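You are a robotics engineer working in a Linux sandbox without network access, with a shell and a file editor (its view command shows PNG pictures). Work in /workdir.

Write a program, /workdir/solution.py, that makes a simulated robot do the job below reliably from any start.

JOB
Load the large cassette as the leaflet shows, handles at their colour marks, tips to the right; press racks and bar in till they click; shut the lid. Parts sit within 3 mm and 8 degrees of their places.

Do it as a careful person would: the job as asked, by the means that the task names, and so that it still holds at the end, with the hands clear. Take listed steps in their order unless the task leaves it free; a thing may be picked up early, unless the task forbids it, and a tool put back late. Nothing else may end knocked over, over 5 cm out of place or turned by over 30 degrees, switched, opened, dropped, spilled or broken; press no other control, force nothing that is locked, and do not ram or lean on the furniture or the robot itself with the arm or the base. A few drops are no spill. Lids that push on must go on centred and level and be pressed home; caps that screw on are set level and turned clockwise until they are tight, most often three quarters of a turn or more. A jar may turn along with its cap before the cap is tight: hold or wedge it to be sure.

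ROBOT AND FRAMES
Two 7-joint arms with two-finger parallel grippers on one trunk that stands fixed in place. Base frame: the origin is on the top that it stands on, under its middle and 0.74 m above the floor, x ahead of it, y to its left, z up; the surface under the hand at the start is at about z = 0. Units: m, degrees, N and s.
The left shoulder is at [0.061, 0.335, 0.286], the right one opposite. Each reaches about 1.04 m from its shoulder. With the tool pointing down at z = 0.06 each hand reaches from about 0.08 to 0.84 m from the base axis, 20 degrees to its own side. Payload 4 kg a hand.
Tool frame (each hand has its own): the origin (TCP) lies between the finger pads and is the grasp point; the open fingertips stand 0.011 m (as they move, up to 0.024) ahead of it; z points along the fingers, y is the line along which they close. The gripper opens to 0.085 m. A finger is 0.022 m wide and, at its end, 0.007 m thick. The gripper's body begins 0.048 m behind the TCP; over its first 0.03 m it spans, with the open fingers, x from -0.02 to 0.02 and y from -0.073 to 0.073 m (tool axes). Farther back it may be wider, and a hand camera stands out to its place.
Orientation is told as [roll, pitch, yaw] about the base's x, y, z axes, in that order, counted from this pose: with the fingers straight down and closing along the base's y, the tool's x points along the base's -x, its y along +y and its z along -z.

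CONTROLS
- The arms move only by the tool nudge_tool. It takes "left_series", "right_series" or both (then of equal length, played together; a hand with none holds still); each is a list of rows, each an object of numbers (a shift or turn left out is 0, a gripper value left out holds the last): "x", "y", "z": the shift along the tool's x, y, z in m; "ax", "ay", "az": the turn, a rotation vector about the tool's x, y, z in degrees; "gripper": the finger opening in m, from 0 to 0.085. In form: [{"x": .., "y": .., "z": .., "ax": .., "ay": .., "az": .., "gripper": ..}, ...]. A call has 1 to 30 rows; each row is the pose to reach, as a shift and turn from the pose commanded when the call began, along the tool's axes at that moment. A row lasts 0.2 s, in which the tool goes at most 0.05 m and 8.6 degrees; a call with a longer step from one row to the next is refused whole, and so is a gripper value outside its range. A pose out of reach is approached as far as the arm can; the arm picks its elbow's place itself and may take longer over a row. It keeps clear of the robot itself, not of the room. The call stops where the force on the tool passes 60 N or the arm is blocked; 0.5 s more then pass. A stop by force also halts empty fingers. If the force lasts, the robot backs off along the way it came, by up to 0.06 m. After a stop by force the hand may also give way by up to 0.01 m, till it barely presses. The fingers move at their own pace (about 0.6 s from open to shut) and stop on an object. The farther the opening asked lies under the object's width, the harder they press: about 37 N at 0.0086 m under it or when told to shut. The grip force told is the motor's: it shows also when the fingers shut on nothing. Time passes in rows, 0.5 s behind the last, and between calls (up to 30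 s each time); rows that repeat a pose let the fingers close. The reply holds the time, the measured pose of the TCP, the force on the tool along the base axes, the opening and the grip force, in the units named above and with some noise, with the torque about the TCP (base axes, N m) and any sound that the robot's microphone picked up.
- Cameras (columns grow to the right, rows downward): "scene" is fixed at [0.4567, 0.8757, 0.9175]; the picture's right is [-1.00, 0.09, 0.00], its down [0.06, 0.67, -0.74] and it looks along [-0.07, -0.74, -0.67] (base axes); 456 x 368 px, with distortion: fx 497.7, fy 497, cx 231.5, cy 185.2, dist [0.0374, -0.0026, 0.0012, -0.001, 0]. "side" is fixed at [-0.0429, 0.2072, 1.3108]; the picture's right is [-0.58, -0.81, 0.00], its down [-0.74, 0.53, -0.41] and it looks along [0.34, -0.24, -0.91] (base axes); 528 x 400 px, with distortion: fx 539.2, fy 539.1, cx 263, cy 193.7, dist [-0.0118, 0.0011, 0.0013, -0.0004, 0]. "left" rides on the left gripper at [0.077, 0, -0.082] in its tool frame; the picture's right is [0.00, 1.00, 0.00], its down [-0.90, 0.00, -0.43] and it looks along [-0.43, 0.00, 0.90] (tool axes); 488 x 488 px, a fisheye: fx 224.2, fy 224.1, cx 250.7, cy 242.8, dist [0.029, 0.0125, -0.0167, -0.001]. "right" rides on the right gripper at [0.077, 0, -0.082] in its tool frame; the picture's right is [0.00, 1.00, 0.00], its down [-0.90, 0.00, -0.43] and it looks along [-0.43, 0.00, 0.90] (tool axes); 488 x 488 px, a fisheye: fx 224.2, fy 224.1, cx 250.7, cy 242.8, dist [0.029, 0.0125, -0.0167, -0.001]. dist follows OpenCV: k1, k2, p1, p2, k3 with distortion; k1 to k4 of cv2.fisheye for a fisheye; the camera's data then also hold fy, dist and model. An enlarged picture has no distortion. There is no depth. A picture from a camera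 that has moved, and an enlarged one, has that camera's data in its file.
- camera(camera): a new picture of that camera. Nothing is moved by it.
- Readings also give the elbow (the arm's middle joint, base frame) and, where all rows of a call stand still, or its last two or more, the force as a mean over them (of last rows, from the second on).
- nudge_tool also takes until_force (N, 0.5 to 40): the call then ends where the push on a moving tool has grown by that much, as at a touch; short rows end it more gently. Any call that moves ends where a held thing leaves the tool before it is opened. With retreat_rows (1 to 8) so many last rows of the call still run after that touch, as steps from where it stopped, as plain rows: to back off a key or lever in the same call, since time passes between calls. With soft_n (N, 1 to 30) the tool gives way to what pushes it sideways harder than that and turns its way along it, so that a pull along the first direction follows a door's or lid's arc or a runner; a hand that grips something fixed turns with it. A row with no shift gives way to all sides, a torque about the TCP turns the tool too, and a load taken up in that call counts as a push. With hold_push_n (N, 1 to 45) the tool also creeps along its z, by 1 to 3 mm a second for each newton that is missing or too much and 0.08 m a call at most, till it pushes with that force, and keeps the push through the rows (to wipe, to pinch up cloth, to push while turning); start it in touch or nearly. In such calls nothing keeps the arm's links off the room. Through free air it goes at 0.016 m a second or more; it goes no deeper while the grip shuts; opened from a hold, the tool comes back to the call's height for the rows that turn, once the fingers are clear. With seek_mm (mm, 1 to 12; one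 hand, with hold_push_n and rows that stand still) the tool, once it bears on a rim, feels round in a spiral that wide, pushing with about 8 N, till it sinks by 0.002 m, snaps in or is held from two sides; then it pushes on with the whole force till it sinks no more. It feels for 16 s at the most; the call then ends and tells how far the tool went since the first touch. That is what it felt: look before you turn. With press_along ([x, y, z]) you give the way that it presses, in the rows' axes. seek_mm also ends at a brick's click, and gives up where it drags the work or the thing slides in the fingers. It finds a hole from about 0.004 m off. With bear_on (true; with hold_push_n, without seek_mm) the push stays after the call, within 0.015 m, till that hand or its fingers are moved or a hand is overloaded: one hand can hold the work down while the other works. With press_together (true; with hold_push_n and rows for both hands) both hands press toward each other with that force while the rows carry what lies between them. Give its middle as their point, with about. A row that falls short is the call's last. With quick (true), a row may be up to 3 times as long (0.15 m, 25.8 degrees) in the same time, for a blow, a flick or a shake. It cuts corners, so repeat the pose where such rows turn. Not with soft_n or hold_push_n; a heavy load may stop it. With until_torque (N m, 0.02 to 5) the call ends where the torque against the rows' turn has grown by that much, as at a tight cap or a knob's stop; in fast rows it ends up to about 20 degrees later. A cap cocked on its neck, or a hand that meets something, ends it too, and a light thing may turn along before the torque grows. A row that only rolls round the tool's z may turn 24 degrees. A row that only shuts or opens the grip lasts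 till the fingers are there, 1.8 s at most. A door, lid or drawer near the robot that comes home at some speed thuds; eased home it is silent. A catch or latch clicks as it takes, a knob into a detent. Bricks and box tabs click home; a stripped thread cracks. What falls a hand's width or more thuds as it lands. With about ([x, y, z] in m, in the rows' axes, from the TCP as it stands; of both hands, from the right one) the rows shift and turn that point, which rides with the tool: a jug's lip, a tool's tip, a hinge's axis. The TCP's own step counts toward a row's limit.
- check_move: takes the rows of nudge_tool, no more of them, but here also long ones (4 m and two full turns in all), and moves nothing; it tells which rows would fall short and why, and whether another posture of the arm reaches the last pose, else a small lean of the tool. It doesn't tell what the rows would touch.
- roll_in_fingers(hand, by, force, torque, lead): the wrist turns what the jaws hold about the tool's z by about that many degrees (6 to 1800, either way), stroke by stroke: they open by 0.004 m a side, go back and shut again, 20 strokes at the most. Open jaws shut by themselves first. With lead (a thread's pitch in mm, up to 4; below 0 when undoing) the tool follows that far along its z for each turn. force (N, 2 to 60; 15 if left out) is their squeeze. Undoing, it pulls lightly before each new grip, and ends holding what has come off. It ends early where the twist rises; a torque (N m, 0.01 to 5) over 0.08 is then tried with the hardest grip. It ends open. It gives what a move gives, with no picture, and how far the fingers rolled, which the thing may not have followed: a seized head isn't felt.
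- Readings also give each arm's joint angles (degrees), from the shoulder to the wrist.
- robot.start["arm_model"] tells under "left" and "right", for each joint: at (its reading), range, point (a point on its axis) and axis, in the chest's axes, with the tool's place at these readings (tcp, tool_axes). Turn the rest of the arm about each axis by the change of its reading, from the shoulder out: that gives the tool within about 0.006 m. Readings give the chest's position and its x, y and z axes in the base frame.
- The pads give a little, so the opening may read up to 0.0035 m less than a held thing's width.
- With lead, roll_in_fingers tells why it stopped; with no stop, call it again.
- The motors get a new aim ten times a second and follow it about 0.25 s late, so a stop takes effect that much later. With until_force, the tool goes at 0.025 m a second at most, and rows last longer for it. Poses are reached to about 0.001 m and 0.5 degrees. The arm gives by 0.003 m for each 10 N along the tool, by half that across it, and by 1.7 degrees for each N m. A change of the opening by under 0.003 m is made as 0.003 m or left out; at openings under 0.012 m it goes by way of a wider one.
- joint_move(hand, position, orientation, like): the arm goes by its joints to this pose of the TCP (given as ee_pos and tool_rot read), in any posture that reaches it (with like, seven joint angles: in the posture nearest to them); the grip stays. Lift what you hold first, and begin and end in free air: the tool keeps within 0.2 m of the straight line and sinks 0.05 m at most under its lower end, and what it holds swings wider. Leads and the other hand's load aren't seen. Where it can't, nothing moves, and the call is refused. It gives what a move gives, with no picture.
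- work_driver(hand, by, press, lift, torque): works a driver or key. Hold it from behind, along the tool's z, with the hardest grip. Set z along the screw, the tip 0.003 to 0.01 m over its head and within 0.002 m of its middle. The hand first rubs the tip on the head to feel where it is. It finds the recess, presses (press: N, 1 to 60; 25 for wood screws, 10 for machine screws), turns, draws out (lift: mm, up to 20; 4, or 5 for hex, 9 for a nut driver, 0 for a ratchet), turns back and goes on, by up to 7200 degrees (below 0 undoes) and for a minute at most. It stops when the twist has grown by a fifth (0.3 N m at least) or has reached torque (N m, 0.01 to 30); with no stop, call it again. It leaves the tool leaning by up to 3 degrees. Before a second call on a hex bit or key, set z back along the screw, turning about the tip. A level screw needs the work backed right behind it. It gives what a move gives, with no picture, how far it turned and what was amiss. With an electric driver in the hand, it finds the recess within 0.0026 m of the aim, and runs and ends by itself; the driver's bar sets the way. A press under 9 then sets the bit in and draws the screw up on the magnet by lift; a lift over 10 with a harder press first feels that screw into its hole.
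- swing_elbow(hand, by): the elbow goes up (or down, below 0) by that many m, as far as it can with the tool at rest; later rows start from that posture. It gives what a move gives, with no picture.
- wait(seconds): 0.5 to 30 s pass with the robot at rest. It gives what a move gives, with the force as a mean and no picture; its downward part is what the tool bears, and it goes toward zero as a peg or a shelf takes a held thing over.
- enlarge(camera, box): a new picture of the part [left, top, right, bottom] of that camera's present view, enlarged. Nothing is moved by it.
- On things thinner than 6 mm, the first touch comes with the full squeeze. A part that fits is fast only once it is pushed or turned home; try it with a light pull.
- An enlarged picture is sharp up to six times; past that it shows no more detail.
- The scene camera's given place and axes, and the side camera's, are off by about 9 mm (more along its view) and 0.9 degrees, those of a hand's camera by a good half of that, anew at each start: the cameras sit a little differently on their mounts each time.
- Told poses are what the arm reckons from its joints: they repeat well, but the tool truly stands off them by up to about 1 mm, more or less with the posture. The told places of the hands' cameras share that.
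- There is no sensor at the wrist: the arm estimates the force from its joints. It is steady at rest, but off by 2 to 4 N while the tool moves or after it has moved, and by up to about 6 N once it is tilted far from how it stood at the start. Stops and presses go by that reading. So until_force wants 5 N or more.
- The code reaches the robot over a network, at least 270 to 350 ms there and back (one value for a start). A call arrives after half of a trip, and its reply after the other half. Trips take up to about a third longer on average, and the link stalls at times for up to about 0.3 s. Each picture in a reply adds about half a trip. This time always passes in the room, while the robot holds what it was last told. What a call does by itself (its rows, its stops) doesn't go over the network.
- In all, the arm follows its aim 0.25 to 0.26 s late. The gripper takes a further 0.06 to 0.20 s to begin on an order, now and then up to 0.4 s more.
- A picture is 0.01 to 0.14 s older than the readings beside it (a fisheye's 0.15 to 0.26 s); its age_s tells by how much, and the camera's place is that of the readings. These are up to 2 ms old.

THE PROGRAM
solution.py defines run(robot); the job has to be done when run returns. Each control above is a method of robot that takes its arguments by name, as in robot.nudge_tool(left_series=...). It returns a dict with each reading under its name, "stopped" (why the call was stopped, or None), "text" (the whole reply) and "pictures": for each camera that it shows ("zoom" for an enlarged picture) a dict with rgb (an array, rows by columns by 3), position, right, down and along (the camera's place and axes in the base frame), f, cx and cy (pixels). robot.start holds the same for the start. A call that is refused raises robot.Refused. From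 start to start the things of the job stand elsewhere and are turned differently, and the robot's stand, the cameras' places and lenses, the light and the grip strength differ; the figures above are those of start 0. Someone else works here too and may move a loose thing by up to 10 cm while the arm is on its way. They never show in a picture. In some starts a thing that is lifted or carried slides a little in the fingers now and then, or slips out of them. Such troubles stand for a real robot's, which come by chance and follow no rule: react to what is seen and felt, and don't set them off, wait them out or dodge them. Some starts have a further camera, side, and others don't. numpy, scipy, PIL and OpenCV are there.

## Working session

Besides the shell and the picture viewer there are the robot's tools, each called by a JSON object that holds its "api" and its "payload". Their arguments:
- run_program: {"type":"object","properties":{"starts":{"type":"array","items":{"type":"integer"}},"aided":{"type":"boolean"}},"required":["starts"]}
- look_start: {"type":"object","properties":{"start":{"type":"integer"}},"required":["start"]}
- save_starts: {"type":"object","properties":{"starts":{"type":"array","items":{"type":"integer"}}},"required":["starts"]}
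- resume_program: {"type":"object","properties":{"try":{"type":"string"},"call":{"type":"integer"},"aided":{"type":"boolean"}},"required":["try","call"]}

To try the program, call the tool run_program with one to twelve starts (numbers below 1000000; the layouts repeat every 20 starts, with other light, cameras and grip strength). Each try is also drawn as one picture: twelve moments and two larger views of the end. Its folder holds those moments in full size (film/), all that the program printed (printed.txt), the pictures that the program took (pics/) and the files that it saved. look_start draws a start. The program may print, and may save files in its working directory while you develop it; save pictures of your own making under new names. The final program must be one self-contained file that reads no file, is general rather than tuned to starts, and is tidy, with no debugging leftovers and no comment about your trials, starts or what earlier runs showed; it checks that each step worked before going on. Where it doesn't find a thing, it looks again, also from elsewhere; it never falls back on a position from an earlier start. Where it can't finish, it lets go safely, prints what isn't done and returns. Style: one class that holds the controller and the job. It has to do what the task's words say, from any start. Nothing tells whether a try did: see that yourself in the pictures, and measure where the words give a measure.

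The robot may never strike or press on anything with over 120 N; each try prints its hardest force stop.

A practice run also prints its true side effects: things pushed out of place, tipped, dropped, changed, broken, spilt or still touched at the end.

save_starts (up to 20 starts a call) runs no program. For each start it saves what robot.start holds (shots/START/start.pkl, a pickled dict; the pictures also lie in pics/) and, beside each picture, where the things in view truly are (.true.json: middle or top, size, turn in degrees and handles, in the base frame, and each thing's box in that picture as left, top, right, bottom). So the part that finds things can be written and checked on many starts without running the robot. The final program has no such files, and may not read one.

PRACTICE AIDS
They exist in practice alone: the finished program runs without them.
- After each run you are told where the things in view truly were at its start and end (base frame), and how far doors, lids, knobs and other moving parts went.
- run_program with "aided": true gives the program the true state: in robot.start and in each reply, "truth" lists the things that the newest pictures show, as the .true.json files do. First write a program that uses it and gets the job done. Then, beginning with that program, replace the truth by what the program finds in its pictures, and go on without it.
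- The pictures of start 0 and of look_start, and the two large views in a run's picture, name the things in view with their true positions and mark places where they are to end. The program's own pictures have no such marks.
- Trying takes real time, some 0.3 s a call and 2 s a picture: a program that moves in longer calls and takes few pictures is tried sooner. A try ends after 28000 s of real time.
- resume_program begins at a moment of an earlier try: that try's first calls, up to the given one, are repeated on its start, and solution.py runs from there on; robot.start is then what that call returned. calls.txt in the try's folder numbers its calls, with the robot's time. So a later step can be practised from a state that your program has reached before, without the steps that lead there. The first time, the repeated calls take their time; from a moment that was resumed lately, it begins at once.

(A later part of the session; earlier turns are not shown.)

View /workdir/v/a.png

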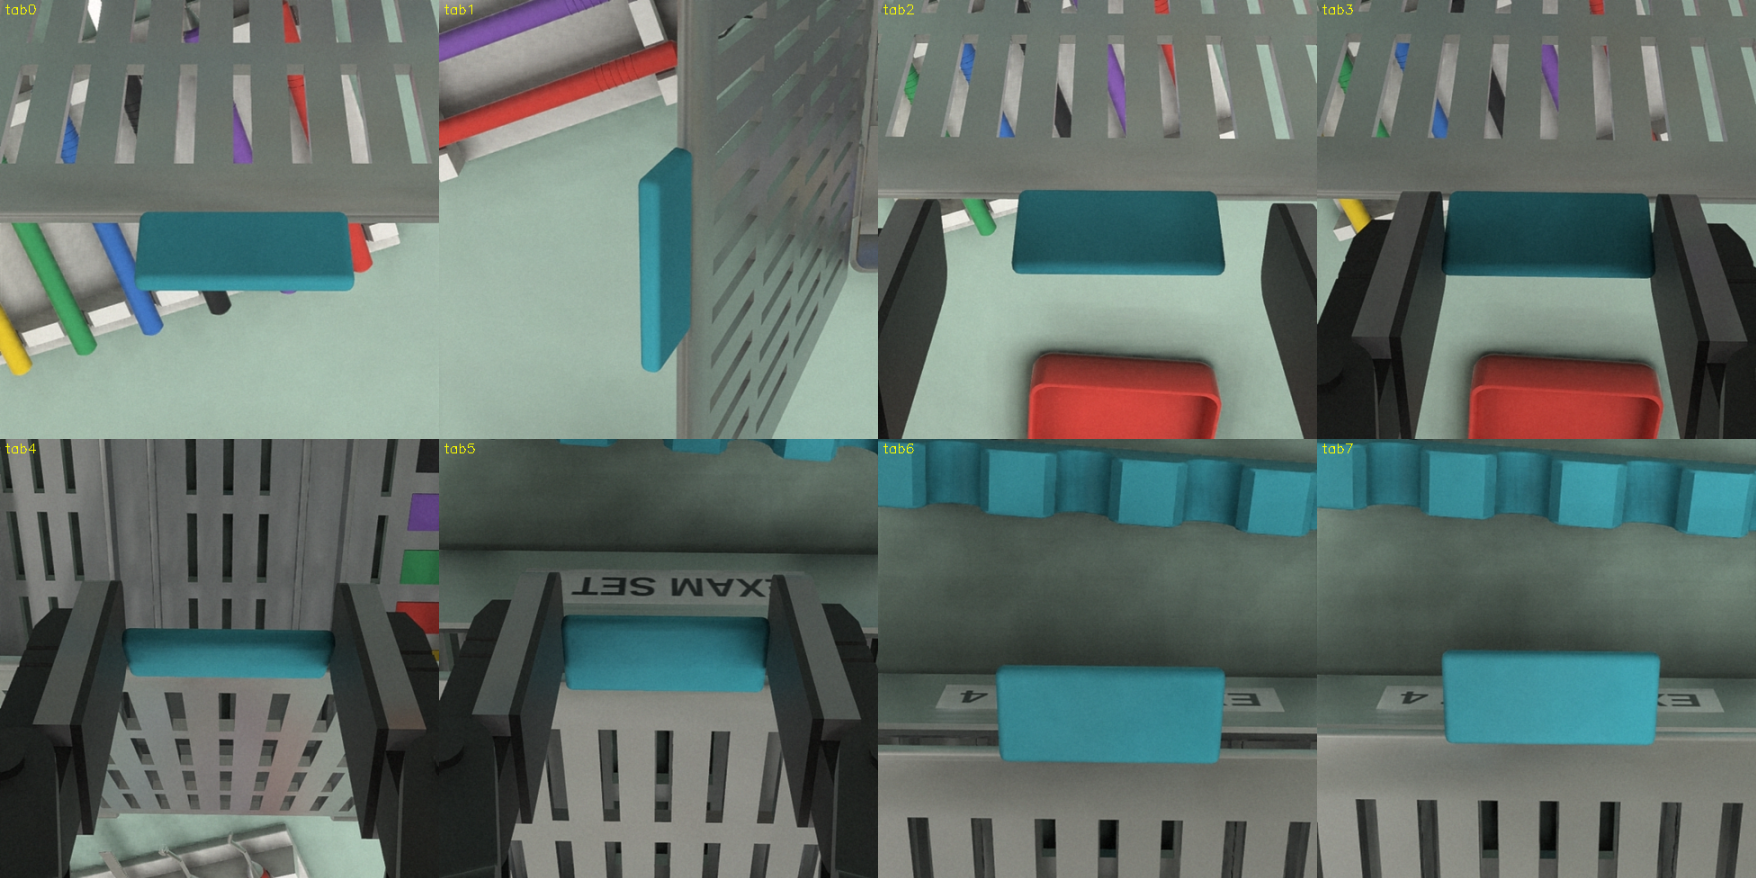

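```bash
cd /workdir; ls; ls dev runs; cat dev/ex_base.py; cat dev/geo.py
```

```text
dev
mont.py
pics
runs
shots
show_truth.py
solution.py
start0
v
dev:
cal0.py
cal1.py
cal2.py
ex_base.py
geo.py
meas.py
pk.py
t.py
x0.npy
x1.npy
x2.npy

runs:
002_start0
003_start0
004_start0
005_start0
006_start0
import numpy as np, cv2, pickle
from scipy.spatial.transform import Rotation as Rot
np.set_printoptions(precision=4,suppress=True,linewidth=200)
R0=np.diag([-1.,1,-1])
def rot_of(rpy): return Rot.from_euler('xyz',rpy,degrees=True).as_matrix()@R0
def rz(a): return Rot.from_euler('z',a,degrees=True).as_matrix()
class C:
    def __init__(s,robot):
        s.r=robot; s.last=robot.start; s.n=0
        s.cmd={h:(np.array(robot.start[h+'_ee_pos']),rot_of(robot.start[h+'_tool_rot'])) for h in('left','right')}
        s.mount={}
        for h in s.cmd:
            if h in robot.start.get('pictures',{}):
                p=robot.start['pictures'][h]; P,R=s.cmd[h]
                s.mount[h]=(R.T@(p['position']-P),R.T@np.array([p['right'],p['down'],p['along']]).T,p)
    def pose(s,h): return np.array(s.last[h+'_ee_pos']),rot_of(s.last[h+'_tool_rot'])
    def move(s,h,p,R=None,g=None,step=0.04,turn=8,hold=0,quiet=False,**kw):
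        p0,Ra=s.cmd[h]; p=np.array(p,float); R=Ra if R is None else R
        d=Ra.T@(p-p0); rv=Rot.from_matrix(Ra.T@R).as_rotvec(degrees=True)
        n=int(max(1,np.ceil(np.linalg.norm(d)/step),np.ceil(np.linalg.norm(rv)/turn)))
        rows=[dict(zip(('x','y','z','ax','ay','az'),map(float,np.r_[d,rv]*min(1,(i+1)/n)))) for i in range(n+hold)]
        if g is not None:
            for r in rows:r['gripper']=g
        s.last=s.r.nudge_tool(**{h+'_series':rows},**kw); s.cmd[h]=(p,R)
        P,Rm=s.pose(h)
        if s.last['stopped']: s.cmd[h]=(P,Rm)
        extra=[l for l in s.last['text'].split('\n') if not l.startswith(('left_','right_','chest','time_s','left joints','right joints'))]
        if not quiet: print(h,'at',P,'err',((P-p)*1000).round(1),Rot.from_matrix(Rm@R.T).as_rotvec(degrees=True).round(2),'F',s.last[h+'_ft_force'],'g',s.last[h+'_grip_width'],s.last[h+'_grip_force'],'q',s.last[h+'_joint angles'],s.last['stopped'] or '',*extra)
        return s.last
    def zoom(s,h,pt,rad,name=None):
        P,R=s.pose(h); t,Rc,k=s.mount[h]
        v=(R@Rc).T@(np.array(pt)-P-R@t)
        th=np.arctan2(np.hypot(v[0],v[1]),v[2]); d=k['dist']
        r=th*(1+d[0]*th**2+d[1]*th**4+d[2]*th**6+d[3]*th**8)*k['f']
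        u=np.array([k['cx'],k['cy']])+r*v[:2]/max(1e-9,np.hypot(v[0],v[1]))
        w=max(41,k['f']*np.arctan(rad/np.linalg.norm(v)))
        box=[int(max(0,u[0]-w)),int(max(0,u[1]-w)),int(min(487,u[0]+w)),int(min(487,u[1]+w))]
        rep=s.r.enlarge(camera=h,box=box)
        pic=rep['pictures']['zoom']; pic['tool']=(P,R); pic['truth']=rep.get('truth'); pic['grip']=s.last[h+'_grip_width']
        s.n+=1
        pickle.dump(pic,open((name or 'z%02d'%s.n)+'.pkl','wb'))
        return pic
    def truth(s,h,*names):
        t=s.r.enlarge(camera=h,box=[200,200,280,280])['truth']
        for x in t:
            if any(n in x['name'] for n in names): print('   TRUTH',x['name'],x['centre'],x.get('yaw'),x.get('tilt'),x.get('foot_top_z'),x.get('now',''))
        return t
SH={'left':np.array([0.06,0.335,0.286]),'right':np.array([0.06,-0.335,0.286])}
SG={'left':np.array([-1,1,1,1,1,1,1]),'right':np.array([1,1,-1,1,-1,1,-1])}
LO=np.array([-175,-126,-175,2,-175,-117,-175.]);HI=np.array([175,126,175,145,175,117,175.])
def ry(a): return Rot.from_euler('y',a,degrees=True).as_matrix()
def zyz(M): return np.degrees([np.arctan2(M[1,2],M[0,2]),np.arccos(np.clip(M[2,2],-1,1)),np.arctan2(M[2,1],-M[2,0])])
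def ik(h,p,R,sw):
    a,b=0.4208,0.3143
    w=np.array(p)-0.3095*R[:,2]-SH[h]; d=np.linalg.norm(w)
    if d>a+b-0.01 or d<0.2: return None
    q4=180-np.degrees(np.arccos((a*a+b*b-d*d)/(2*a*b)))
    q2=np.degrees(np.arccos(w[2]/d)-np.arccos((a*a+d*d-b*b)/(2*a*d)))
    az=np.degrees(np.arctan2(w[1],w[0]))
    M=Rot.from_rotvec(w/d*np.radians(sw)).as_matrix()@rz(az)@ry(q2)
    s=zyz(M) if sw else np.array([az,q2,0])
    if q2<0 and sw: s=np.array([s[0]+180,-s[1],s[2]+180])
    t=zyz((M@ry(q4)).T@R@np.diag([-1,-1,1.]))
    return ((np.r_[s,q4,t]+180)%360-180)*SG[h]
def best_ik(h,p,R):
    best=None
    for sw in range(-50,51,10):
        q=ik(h,p,R,sw)
        if q is None: continue
        m=np.minimum(q-LO,HI-q)
        cost=abs(sw)*0.2+np.sum(np.maximum(0,30-m)**2)/10
        if m.min()>2 and (best is None or cost<best[0]): best=(cost,q)
    return None if best is None else best[1]
def jm(s,h,p,R):
    q=best_ik(h,p,R); t0=s.last['time_s']
    rpy=Rot.from_matrix(R@R0).as_euler('xyz',degrees=True)
    s.last=s.r.joint_move(hand=h,position=[float(v) for v in p],orientation=[float(v) for v in rpy],like=[float(v) for v in q])
    P,Rm=s.pose(h); s.cmd[h]=(np.array(p,float),R)
    print('JM',h,'err',((P-p)*1000).round(1),Rot.from_matrix(Rm@R.T).as_rotvec(degrees=True).round(2),'want',q.round(),'got',s.last[h+'_joint angles'],'dt',round(s.last['time_s']-t0,1),s.last['stopped'] or '',s.last['text'].split('\n')[0])
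C.jm=jm
def fix(s,h,p,R,n=2):
    for _ in range(n):
        P,Rm=s.pose(h); p0,Ra=s.cmd[h]
        s.move(h,p0+np.array(p)-P,R@Rm.T@Ra,hold=1)
C.fix=fix
def rx(a): return Rot.from_euler('x',a,degrees=True).as_matrix()
import numpy as np, cv2, pickle, glob
from scipy.spatial.transform import Rotation as Rot
from scipy.optimize import least_squares
from scipy.ndimage import map_coordinates
np.set_printoptions(precision=4,suppress=True,linewidth=200)
def rz(a): return Rot.from_euler('z',a,degrees=True).as_matrix()
def load(run,n): return pickle.load(open(glob.glob(f'/workdir/runs/{run}*/{n}.pkl')[0],'rb'))
def cam(p,c):
    R=np.array([p['right'],p['down'],p['along']]).T
    return p['position']+R@c[:3], R@Rot.from_rotvec(c[3:6]).as_matrix()
def proj(p,c,X):
    P,R=cam(p,c); v=(X-P)@R; s=1+(c[6] if len(c)>6 else 0)
    return np.stack([p['cx']+s*p['f']*v[...,0]/v[...,2],p['cy']+s*p['f']*v[...,1]/v[...,2]],-1)
def rect(p,c,O,U,V,ur,vr,res):
    u,v=np.meshgrid(np.arange(ur[0],ur[1],res),np.arange(vr[1],vr[0],-res))
    uv=proj(p,c,O+u[...,None]*U+v[...,None]*V).astype(np.float32)
    return cv2.remap(p['rgb'][:,:,::-1],uv[...,0],uv[...,1],cv2.INTER_CUBIC)
def ticks(im,ur,vr,res,step=0.01,lab=2):
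    im=im.copy()
    for k in range(int(np.ceil(ur[0]/step)),int(ur[1]/step)+1):
        x=int(round((k*step-ur[0])/res)); 
        for l in range(int(np.ceil(vr[0]/step)),int(vr[1]/step)+1):
            y=int(round((vr[1]-l*step)/res)); cv2.drawMarker(im,(x,y),(0,255,255),0,5)
            if k==int(np.ceil(ur[0]/step)) and l%lab==0: cv2.putText(im,'%g'%round(l*step*1000,1),(2,y-3),0,0.4,(0,255,255))
        if k%lab==0: cv2.putText(im,'%g'%round(k*step*1000,1),(x-8,12),0,0.4,(0,255,255))
    return im
def edges(p,uv,n,rng):
    t=np.arange(-rng,rng+.01,.5); q=uv[:,None]+t[None,:,None]*n[:,None]
    im=p['rgb'].astype(np.float32)
    pr=np.stack([map_coordinates(im[...,k],[q[...,1],q[...,0]],order=1,mode='nearest') for k in range(3)],-1)
    g=np.linalg.norm(pr[:,2:]-pr[:,:-2],axis=-1); k=g[:,2:-2].argmax(1)+2; i=np.arange(len(k))
    w=np.stack([g[i,k+j] for j in range(-2,3)],1); w=w-w.min(1,keepdims=True)
    off=t[1:-1][k]+.5*(w@np.arange(-2,3))/(w.sum(1)+1e-9)
    ok=(uv>rng).all(1)&(uv[:,0]<im.shape[1]-rng)&(uv[:,1]<im.shape[0]-rng)&(g[i,k]>10)
    return off,ok
```

```bash
cd /workdir; cat dev/cal2.py; cat show_truth.py; cat mont.py; cat dev/pk.py; python show_truth.py | head -150
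```

```text
from geo import *
pics={n:load('003',n) for n in ('cal0','cal1','cal2','cal3','cal4','cal5','q0','q1','q2','q3','holderB','holderF')}
pics.update({n:load('004',n) for n in('all2','chan2','chan3','holderB2','holderF2')})
def box(cx,cy,hx,hy,z,nx,ny,X,N):
    for s in(-1,1):
        for t in np.linspace(-.7,.7,nx) if nx>1 else [0]: X.append([cx+t*hx,cy+s*hy,z]);N.append([0,s,0])
        for t in np.linspace(-.7,.7,ny): X.append([cx+s*hx,cy+t*hy,z]);N.append([s,0,0])
X=[];N=[]
for i in range(6): box(-.083,(i-2.5)*.025,.013,.008,.00435,5,4,X,N)
for sx in(-60,-14,0,14,60,72,84):
    for sy in(-60,-20,20,60): box(sx/1e3,sy/1e3,.002,.016,.004,1,4,X,N)
X=np.array(X);N=np.array(N,float)
x=np.load('x1.npy')[:9]
def W(x,X): return X@rz(x[8]).T+[x[6],x[7],0]
O={}
for k,p in pics.items():
    c=x[:6]
    uv=proj(p,c,W(x,X)); t=proj(p,c,W(x,X+np.cross(N,[0,0,1])*1e-4))-uv; n=t[:,::-1]*[1,-1]/np.linalg.norm(t,axis=1,keepdims=True)
    off,ok=edges(p,uv,n,4); O[k]=(uv+off[:,None]*n,n,ok)
f=lambda x: np.concatenate([((proj(pics[k],x[:6],W(x,X))-u)*n).sum(1)[ok] for k,(u,n,ok) in O.items()])
x=least_squares(f,x,loss='soft_l1',f_scale=.2,x_scale='jac').x
c=x[:6]; R=rz(x[8]); K=np.array([x[6],x[7],0])
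def ray(k,u,v):
    p=pics[k]; P,Rc=cam(p,c); return R.T@(P-K), R.T@Rc@[(u-p['cx'])/p['f'],(v-p['cy'])/p['f'],1]
if __name__=='__main__':
    print(x,np.median(abs(f(x))))
    np.save('x2.npy',x)
    for k in('q0','q1','q2','holderB','holderF','chan2','chan3','holderB2','holderF2'): print(k,ray(k,0,0)[0])
    def view(k,O,U,V,ur,vr,res,step=.002):
        im=rect(pics[k],c,K+R@O,R@U,R@V,ur,vr,res)
        g=im.astype(float); lo,hi=np.percentile(g[g>0],[1,99]); im=np.clip((g-lo)/(hi-lo)*255,0,255).astype(np.uint8)
        return ticks(im,ur,vr,res,step)
    E=np.eye(3)
    a=[view('holderF',[0,0,.032],E[0],E[1],(-.016,.016),(-.094,-.074),5e-5),view('holderF2',[0,0,.032],E[0],E[1],(-.016,.016),(-.094,-.074),5e-5),view('holderB2',[0,0,.032],E[0],E[1],(-.016,.016),(.074,.094),5e-5),
    view('holderB',[0,0.081,0],E[0],E[2],(-.016,.016),(.016,.036),5e-5),view('q0',[0,0,.009],E[0],E[1],(-.054,-.022),(-.09,-.07),5e-5),view('q1',[0,0,.009],E[0],E[1],(.022,.054),(-.09,-.07),5e-5),
    view('chan2',[0,0,.009],E[0],E[1],(.022,.054),(-.01,.01),5e-5),view('chan3',[0,0,.009],E[0],E[1],(-.054,-.022),(.07,.09),5e-5),view('q2',[0,0,.009],E[0],E[1],(-.054,-.022),(.07,.09),5e-5)]
    import sys; sys.path.insert(0,'/workdir'); from mont import mont
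    mont(a,'/workdir/v/a.png',3)
import json,glob
for s in range(20):
    T={}
    for f in glob.glob(f'shots/{s}/pics/*.true.json'):
        for t in json.load(open(f))['things']:
            T[(t['name'],tuple(t['centre']))]=t
    print('--',s,[f.split('_')[-1][:-4] for f in glob.glob(f'shots/{s}/pics/*.png')])
    for k in sorted(T):
        t=T[k]
        if 'size' in t: print('   ',t['name'],t['centre'],t['size'],t['yaw'],t['tilt'])
        else: print('   ',t['name'],t['centre'],t.get('handles'),t.get('axis'),t.get('pivot'),t.get('now'),t.get('shut_open'))
import sys,cv2,numpy as np
def mont(files,out,cols=3,scale=1.0):
    ims=[cv2.imread(f) if isinstance(f,str) else f for f in files]
    ims=[cv2.resize(i,None,fx=scale,fy=scale,interpolation=cv2.INTER_CUBIC if scale>1 else cv2.INTER_AREA) for i in ims if i is not None]
    h=max(i.shape[0] for i in ims);w=max(i.shape[1] for i in ims)
    rows=(len(ims)+cols-1)//cols
    M=np.zeros((rows*h,cols*w,3),np.uint8)
    for k,i in enumerate(ims):
        r,c=divmod(k,cols);M[r*h:r*h+i.shape[0],c*w:c*w+i.shape[1]]=i
    cv2.imwrite(out,M)
if __name__=='__main__':
    mont(sys.argv[4:],sys.argv[1],int(sys.argv[2]),float(sys.argv[3]))
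import sys,pickle,cv2,glob,numpy as np
sys.path.insert(0,'/workdir')
from mont import mont
run=sorted(glob.glob('/workdir/runs/%s*'%sys.argv[1]))[-1] if sys.argv[1]!='last' else sorted(glob.glob('/workdir/runs/*'))[-1]
ims=[]
for n in sys.argv[4:]:
    im=pickle.load(open(f'{run}/{n}.pkl','rb'))['rgb'][:,:,::-1].copy()
    cv2.putText(im,n,(5,15),0,0.5,(0,255,255),1); ims.append(im)
mont(ims,'/workdir/v/a.png',int(sys.argv[2]),float(sys.argv[3]))
-- 0 ['scene', 'left', 'right', 'side']
    black spatula [0.34, 0.045, 0.019] [0.161, 0.01, 0.01] -66.0 11
    blue mirror [0.37, 0.057, 0.019] [0.163, 0.018, 0.01] -66.0 12
    green plugger [0.397, 0.074, 0.019] [0.154, 0.012, 0.01] -66.0 11
    instrument rest [0.347, 0.067, 0.01] [0.13, 0.196, 0.02] -66.0 0
    large cassette lid [0.314, -0.049, 0.125] [[0.311, -0.012, 0.214]] [-1.0, -0.07, 0.0] [0.316, -0.084, 0.037] 112.0 [0.0, 112.0]
    large steel cassette [0.323, -0.176, 0.018] [0.204, 0.18, 0.035] 4.0 0
    leaflet [0.622, 0.156, 0.133] [0.42, 0.193, 0.265] -79.0 0
    mouth prop [0.35, -0.7, 0.129] [0.034, 0.026, 0.018] 110.0 0
    notched rack [0.3, -0.308, 0.009] [0.012, 0.156, 0.018] -90.0 0
    notched rack [0.408, -0.374, 0.006] [0.012, 0.156, 0.018] -90.0 90
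    orange holding bar [0.285, -0.437, 0.005] [0.014, 0.172, 0.01] -87.0 0
    purple burnisher [0.309, 0.035, 0.019] [0.154, 0.012, 0.01] -66.0 11
    red scaler [0.28, 0.022, 0.019] [0.154, 0.012, 0.01] -66.0 11
    red waste tray [0.28, 0.31, 0.014] [0.12, 0.12, 0.028] -90.0 0
    ultraviolet cabinet door [0.433, -0.774, 0.237] [[0.396, -0.886, 0.237]] [0.0, 0.0, -1.0] [0.43, -0.627, 0.132] 0.0 [0.0, 110.0]
    yellow probe [0.427, 0.087, 0.019] [0.154, 0.012, 0.01] -66.0 11
-- 1 ['scene', 'left', 'right', 'side']
    black spatula [0.224, 0.116, 0.019] [0.161, 0.01, 0.01] -110.0 11
    blue mirror [0.254, 0.104, 0.019] [0.163, 0.018, 0.01] -110.0 12
    green plugger [0.285, 0.097, 0.019] [0.154, 0.012, 0.01] -110.0 11
    instrument rest [0.244, 0.127, 0.01] [0.13, 0.196, 0.02] -110.0 0
    large cassette lid [0.547, -0.158, 0.125] [[0.584, -0.158, 0.214]] [0.0, 1.0, 0.0] [0.512, -0.158, 0.037] 112.0 [0.0, 112.0]
    large steel cassette [0.42, -0.157, 0.018] [0.204, 0.18, 0.035] -90.0 0
    leaflet [0.554, 0.175, 0.133] [0.42, 0.193, 0.265] -87.0 0
    mouth prop [0.35, -0.65, 0.129] [0.034, 0.026, 0.018] 110.0 0
    notched rack [0.147, -0.297, 0.006] [0.012, 0.156, 0.018] -179.0 90
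    notched rack [0.181, -0.106, 0.006] [0.012, 0.156, 0.018] 154.0 90
    orange holding bar [0.371, -0.361, 0.005] [0.014, 0.172, 0.01] -147.0 0
    purple burnisher [0.195, 0.13, 0.019] [0.154, 0.012, 0.01] -110.0 11
    red scaler [0.165, 0.141, 0.019] [0.154, 0.012, 0.01] -110.0 11
    red waste tray [0.28, 0.36, 0.014] [0.12, 0.12, 0.028] -90.0 0
    ultraviolet cabinet door [0.433, -0.724, 0.237] [[0.396, -0.836, 0.237]] [0.0, 0.0, -1.0] [0.43, -0.577, 0.132] 0.0 [0.0, 110.0]
    yellow probe [0.315, 0.086, 0.019] [0.154, 0.012, 0.01] -110.0 11
-- 2 ['scene', 'left', 'right', 'side']
    black spatula [0.235, 0.199, 0.019] [0.161, 0.01, 0.01] -105.0 11
    blue mirror [0.265, 0.19, 0.019] [0.163, 0.018, 0.01] -105.0 12
    green plugger [0.297, 0.186, 0.019] [0.154, 0.012, 0.01] -105.0 11
    instrument rest [0.254, 0.212, 0.01] [0.13, 0.196, 0.02] -105.0 0
    large cassette lid [0.229, 0.063, 0.125] [[0.229, 0.1, 0.214]] [-1.0, 0.0, 0.0] [0.229, 0.027, 0.037] 112.0 [0.0, 112.0]
    large steel cassette [0.229, -0.065, 0.018] [0.204, 0.18, 0.035] 0.0 0
    leaflet [0.52, 0.223, 0.133] [0.42, 0.193, 0.265] -99.0 0
    notched rack [0.302, -0.363, 0.006] [0.012, 0.156, 0.018] -89.0 90
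    notched rack [0.353, -0.215, 0.009] [0.012, 0.156, 0.018] -104.0 0
    orange holding bar [0.262, -0.298, 0.005] [0.014, 0.172, 0.01] -70.0 0
    purple burnisher [0.204, 0.21, 0.019] [0.154, 0.012, 0.01] -105.0 11
    red scaler [0.173, 0.218, 0.019] [0.154, 0.012, 0.01] -105.0 11
    red waste tray [0.23, 0.41, 0.014] [0.12, 0.12, 0.028] -90.0 0
    yellow probe [0.328, 0.178, 0.019] [0.154, 0.012, 0.01] -105.0 11
-- 3 ['scene', 'left', 'right', 'side']
    black spatula [0.329, -0.216, 0.019] [0.161, 0.01, 0.01] -92.0 11
    blue mirror [0.361, -0.218, 0.019] [0.163, 0.018, 0.01] -92.0 12
    green plugger [0.393, -0.215, 0.019] [0.154, 0.012, 0.01] -92.0 11
    green trap lid [0.29, 0.25, 0.107] [0.088, 0.088, 0.043] -90.0 0
    instrument rest [0.345, -0.199, 0.01] [0.13, 0.196, 0.02] -92.0 0
    large cassette lid [0.359, -0.291, 0.125] [[0.363, -0.255, 0.214]] [-0.99, 0.1, 0.0] [0.355, -0.326, 0.037] 112.0 [0.0, 112.0]
    large steel cassette [0.346, -0.418, 0.018] [0.204, 0.18, 0.035] -6.0 0
    leaflet [0.608, -0.194, 0.133] [0.42, 0.193, 0.265] -96.0 0
    mouth prop [0.35, -0.95, 0.129] [0.034, 0.026, 0.018] 110.0 0
    notched rack [0.157, -0.648, 0.006] [0.012, 0.156, 0.018] 100.0 90
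    notched rack [0.265, -0.582, 0.009] [0.012, 0.156, 0.018] -101.0 0
    orange holding bar [0.452, -0.609, 0.005] [0.014, 0.172, 0.01] 142.0 0
    purple burnisher [0.298, -0.211, 0.019] [0.154, 0.012, 0.01] -92.0 11
    red scaler [0.266, -0.21, 0.019] [0.154, 0.012, 0.01] -92.0 11
    red waste tray [0.28, 0.06, 0.014] [0.12, 0.12, 0.028] -90.0 0
    yellow probe [0.425, -0.216, 0.019] [0.154, 0.012, 0.01] -92.0 11
-- 4 ['scene', 'left', 'right', 'side']
    black spatula [0.319, -0.344, 0.019] [0.161, 0.01, 0.01] -91.0 11
    blue mirror [0.351, -0.346, 0.019] [0.163, 0.018, 0.01] -91.0 12
    green plugger [0.383, -0.341, 0.019] [0.154, 0.012, 0.01] -91.0 11
    green trap lid [0.24, 0.1, 0.107] [0.088, 0.088, 0.043] -90.0 0
    large cassette lid [0.248, -0.438, 0.125] [[0.245, -0.402, 0.214]] [-1.0, -0.08, 0.0] [0.251, -0.473, 0.037] 112.0 [0.0, 112.0]
    large steel cassette [0.259, -0.565, 0.018] [0.204, 0.18, 0.035] 5.0 0
    leaflet [0.574, 0.22, 0.133] [0.42, 0.193, 0.265] -90.0 0
    leaflet [0.587, -0.261, 0.133] [0.42, 0.193, 0.265] -85.0 0
    notched rack [0.061, -0.702, 0.006] [0.012, 0.156, 0.018] 152.0 90
    notched rack [0.213, -0.705, 0.009] [0.012, 0.156, 0.018] -92.0 0
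    orange holding bar [0.339, -0.796, 0.005] [0.014, 0.172, 0.01] -102.0 0
    purple burnisher [0.287, -0.34, 0.019] [0.154, 0.012, 0.01] -91.0 11
    red scaler [0.255, -0.34, 0.019] [0.154, 0.012, 0.01] -91.0 11
    red waste tray [0.23, -0.09, 0.014] [0.12, 0.12, 0.028] -90.0 0
    suction trap [0.24, 0.1, 0.049] [0.17, 0.14, 0.098] -90.0 0
    yellow probe [0.415, -0.342, 0.019] [0.154, 0.012, 0.01] -91.0 11
-- 5 ['scene', 'left', 'right', 'side']
    black spatula [0.392, 0.125, 0.019] [0.161, 0.01, 0.01] -87.0 11
    blue mirror [0.424, 0.125, 0.019] [0.163, 0.018, 0.01] -87.0 12
    green plugger [0.455, 0.132, 0.019] [0.154, 0.012, 0.01] -87.0 11
    instrument rest [0.406, 0.143, 0.01] [0.13, 0.196, 0.02] -87.0 0
    large cassette lid [0.47, -0.084, 0.125] [[0.506, -0.083, 0.214]] [-0.03, 1.0, 0.0] [0.434, -0.085, 0.037] 112.0 [0.0, 112.0]
    large steel cassette [0.342, -0.088, 0.018] [0.204, 0.18, 0.035] -88.0 0
    leaflet [0.647, 0.176, 0.133] [0.42, 0.193, 0.265] -88.0 0
    notched rack [0.389, -0.26, 0.006] [0.012, 0.156, 0.018] 95.0 90
    notched rack [0.473, -0.346, 0.006] [0.012, 0.156, 0.018] -91.0 90
    orange holding bar [0.211, -0.323, 0.005] [0.014, 0.172, 0.01] -100.0 0
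    purple burnisher [0.36, 0.126, 0.019] [0.154, 0.012, 0.01] -87.0 11
    red scaler [0.328, 0.125, 0.019] [0.154, 0.012, 0.01] -87.0 11
    red waste tray [0.28, 0.36, 0.014] [0.12, 0.12, 0.028] -90.0 0
    yellow probe [0.487, 0.133, 0.019] [0.154, 0.012, 0.01] -87.0 11
-- 6 ['scene', 'left', 'right', 'side']
    black spatula [0.23, 0.015, 0.019] [0.161, 0.01, 0.01] -92.0 11
    blue mirror [0.261, 0.013, 0.019] [0.163, 0.018, 0.01] -92.0 12
    green plugger [0.294, 0.016, 0.019] [0.154, 0.012, 0.01] -92.0 11
    instrument rest [0.245, 0.032, 0.01] [0.13, 0.196, 0.02] -92.0 0
    large cassette lid [0.373, -0.324, 0.125] [[0.379, -0.36, 0.214]] [0.98, 0.18, 0.0] [0.366, -0.289, 0.037] 112.0 [0.0, 112.0]
    large steel cassette [0.349, -0.199, 0.018] [0.204, 0.18, 0.035] -170.0 0
    leaflet [0.651, 0.093, 0.133] [0.42, 0.193, 0.265] -94.0 0
    mouth prop [0.35, -0.75, 0.129] [0.034, 0.026, 0.018] 110.0 0
    notched rack [0.281, -0.367, 0.009] [0.012, 0.156, 0.018] -116.0 0
    notched rack [0.283, -0.532, 0.006] [0.012, 0.156, 0.018] 112.0 90
    orange holding bar [0.182, -0.444, 0.005] [0.014, 0.172, 0.01] 82.0 0
    purple burnisher [0.198, 0.02, 0.019] [0.154, 0.012, 0.01] -92.0 11
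    red scaler [0.166, 0.021, 0.019] [0.154, 0.012, 0.01] -92.0 11
    ultraviolet cabinet door [0.433, -0.824, 0.237] [[0.396, -0.936, 0.237]] [0.0, 0.0, -1.0] [0.43, -0.677, 0.132] 0.0 [0.0, 110.0]
    yellow probe [0.326, 0.015, 0.019] [0.154, 0.012, 0.01] -92.0 11
-- 7 ['scene', 'left', 'right', 'side']
    black spatula [0.217, 0.153, 0.019] [0.161, 0.01, 0.01] -125.0 11
    blue mirror [0.243, 0.134, 0.019] [0.163, 0.018, 0.01] -125.0 12
    green plugger [0.272, 0.12, 0.019] [0.154, 0.012, 0.01] -125.0 11
    green trap lid [0.29, 0.55, 0.107] [0.088, 0.088, 0.043] -90.0 0
    instrument rest [0.24, 0.159, 0.01] [0.13, 0.196, 0.02] -125.0 0
    large cassette lid [0.281, -0.006, 0.125] [[0.283, 0.031, 0.214]] [-1.0, 0.07, 0.0] [0.278, -0.041, 0.037] 112.0 [0.0, 112.0]
    large steel cassette [0.272, -0.133, 0.018] [0.204, 0.18, 0.035] -4.0 0
    leaflet [0.604, 0.201, 0.133] [0.42, 0.193, 0.265] -85.0 0
    notched rack [0.214, -0.259, 0.009] [0.012, 0.156, 0.018] -96.0 0
    notched rack [0.391, -0.289, 0.009] [0.012, 0.156, 0.018] -96.0 0
    orange holding bar [0.439, -0.353, 0.005] [0.014, 0.172, 0.01] 102.0 0
    purple burnisher [0.193, 0.175, 0.019] [0.154, 0.012, 0.01] -125.0 11
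    red scaler [0.167, 0.193, 0.019] [0.154, 0.012, 0.01] -125.0 11
    red waste tray [0.28, 0.36, 0.014] [0.12, 0.12, 0.028] -90.0 0
    yellow probe [0.298, 0.101, 0.019] [0.154, 0.012, 0.01] -125.0 11
-- 8 ['scene', 'left', 'right', 'side']
    black spatula [0.223, 0.084, 0.019] [0.161, 0.01, 0.01] -86.0 11
    blue mirror [0.255, 0.086, 0.019] [0.163, 0.018, 0.01] -86.0 12
    green plugger [0.286, 0.093, 0.019] [0.154, 0.012, 0.01] -86.0 11
    instrument rest [0.236, 0.103, 0.01] [0.13, 0.196, 0.02] -86.0 0
    large cassette lid [0.17, 0.007, 0.125] [[0.166, 0.043, 0.214]] [-0.99, -0.11, 0.0] [0.174, -0.029, 0.037] 112.0 [0.0, 112.0]
    large steel cassette [0.185, -0.12, 0.018] [0.204, 0.18, 0.035] 6.0 0
    leaflet [0.611, 0.194, 0.133] [0.42, 0.193, 0.265] -104.0 0
    notched rack [0.306, -0.251, 0.009] [0.012, 0.156, 0.018] -84.0 0
    notched rack [0.368, -0.092, 0.006] [0.012, 0.156, 0.018] 143.0 90
    orange holding bar [0.275, -0.332, 0.005] [0.014, 0.172, 0.01] -105.0 0
    purple burnisher [0.19, 0.085, 0.019] [0.154, 0.012, 0.01] -86.0 11
    red scaler [0.159, 0.083, 0.019] [0.154, 0.012, 0.01] -86.0 11
    red waste tray [0.28, 0.36, 0.014] [0.12, 0.12, 0.028] -90.0 0
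    yellow probe [0.318, 0.095, 0.019] [0.154, 0.012, 0.01] -86.0 11
-- 9 ['scene', 'left', 'right', 'side']
    black spatula [0.317, -0.038, 0.019] [0.161, 0.01, 0.01] -106.0 11
    blue mirror [0.347, -0.047, 0.019] [0.163, 0.018, 0.01] -106.0 12
    green plugger [0.379, -0.052, 0.019] [0.154, 0.012, 0.01] -106.0 11
    instrument rest [0.336, -0.025, 0.01] [0.13, 0.196, 0.02] -106.0 0
```

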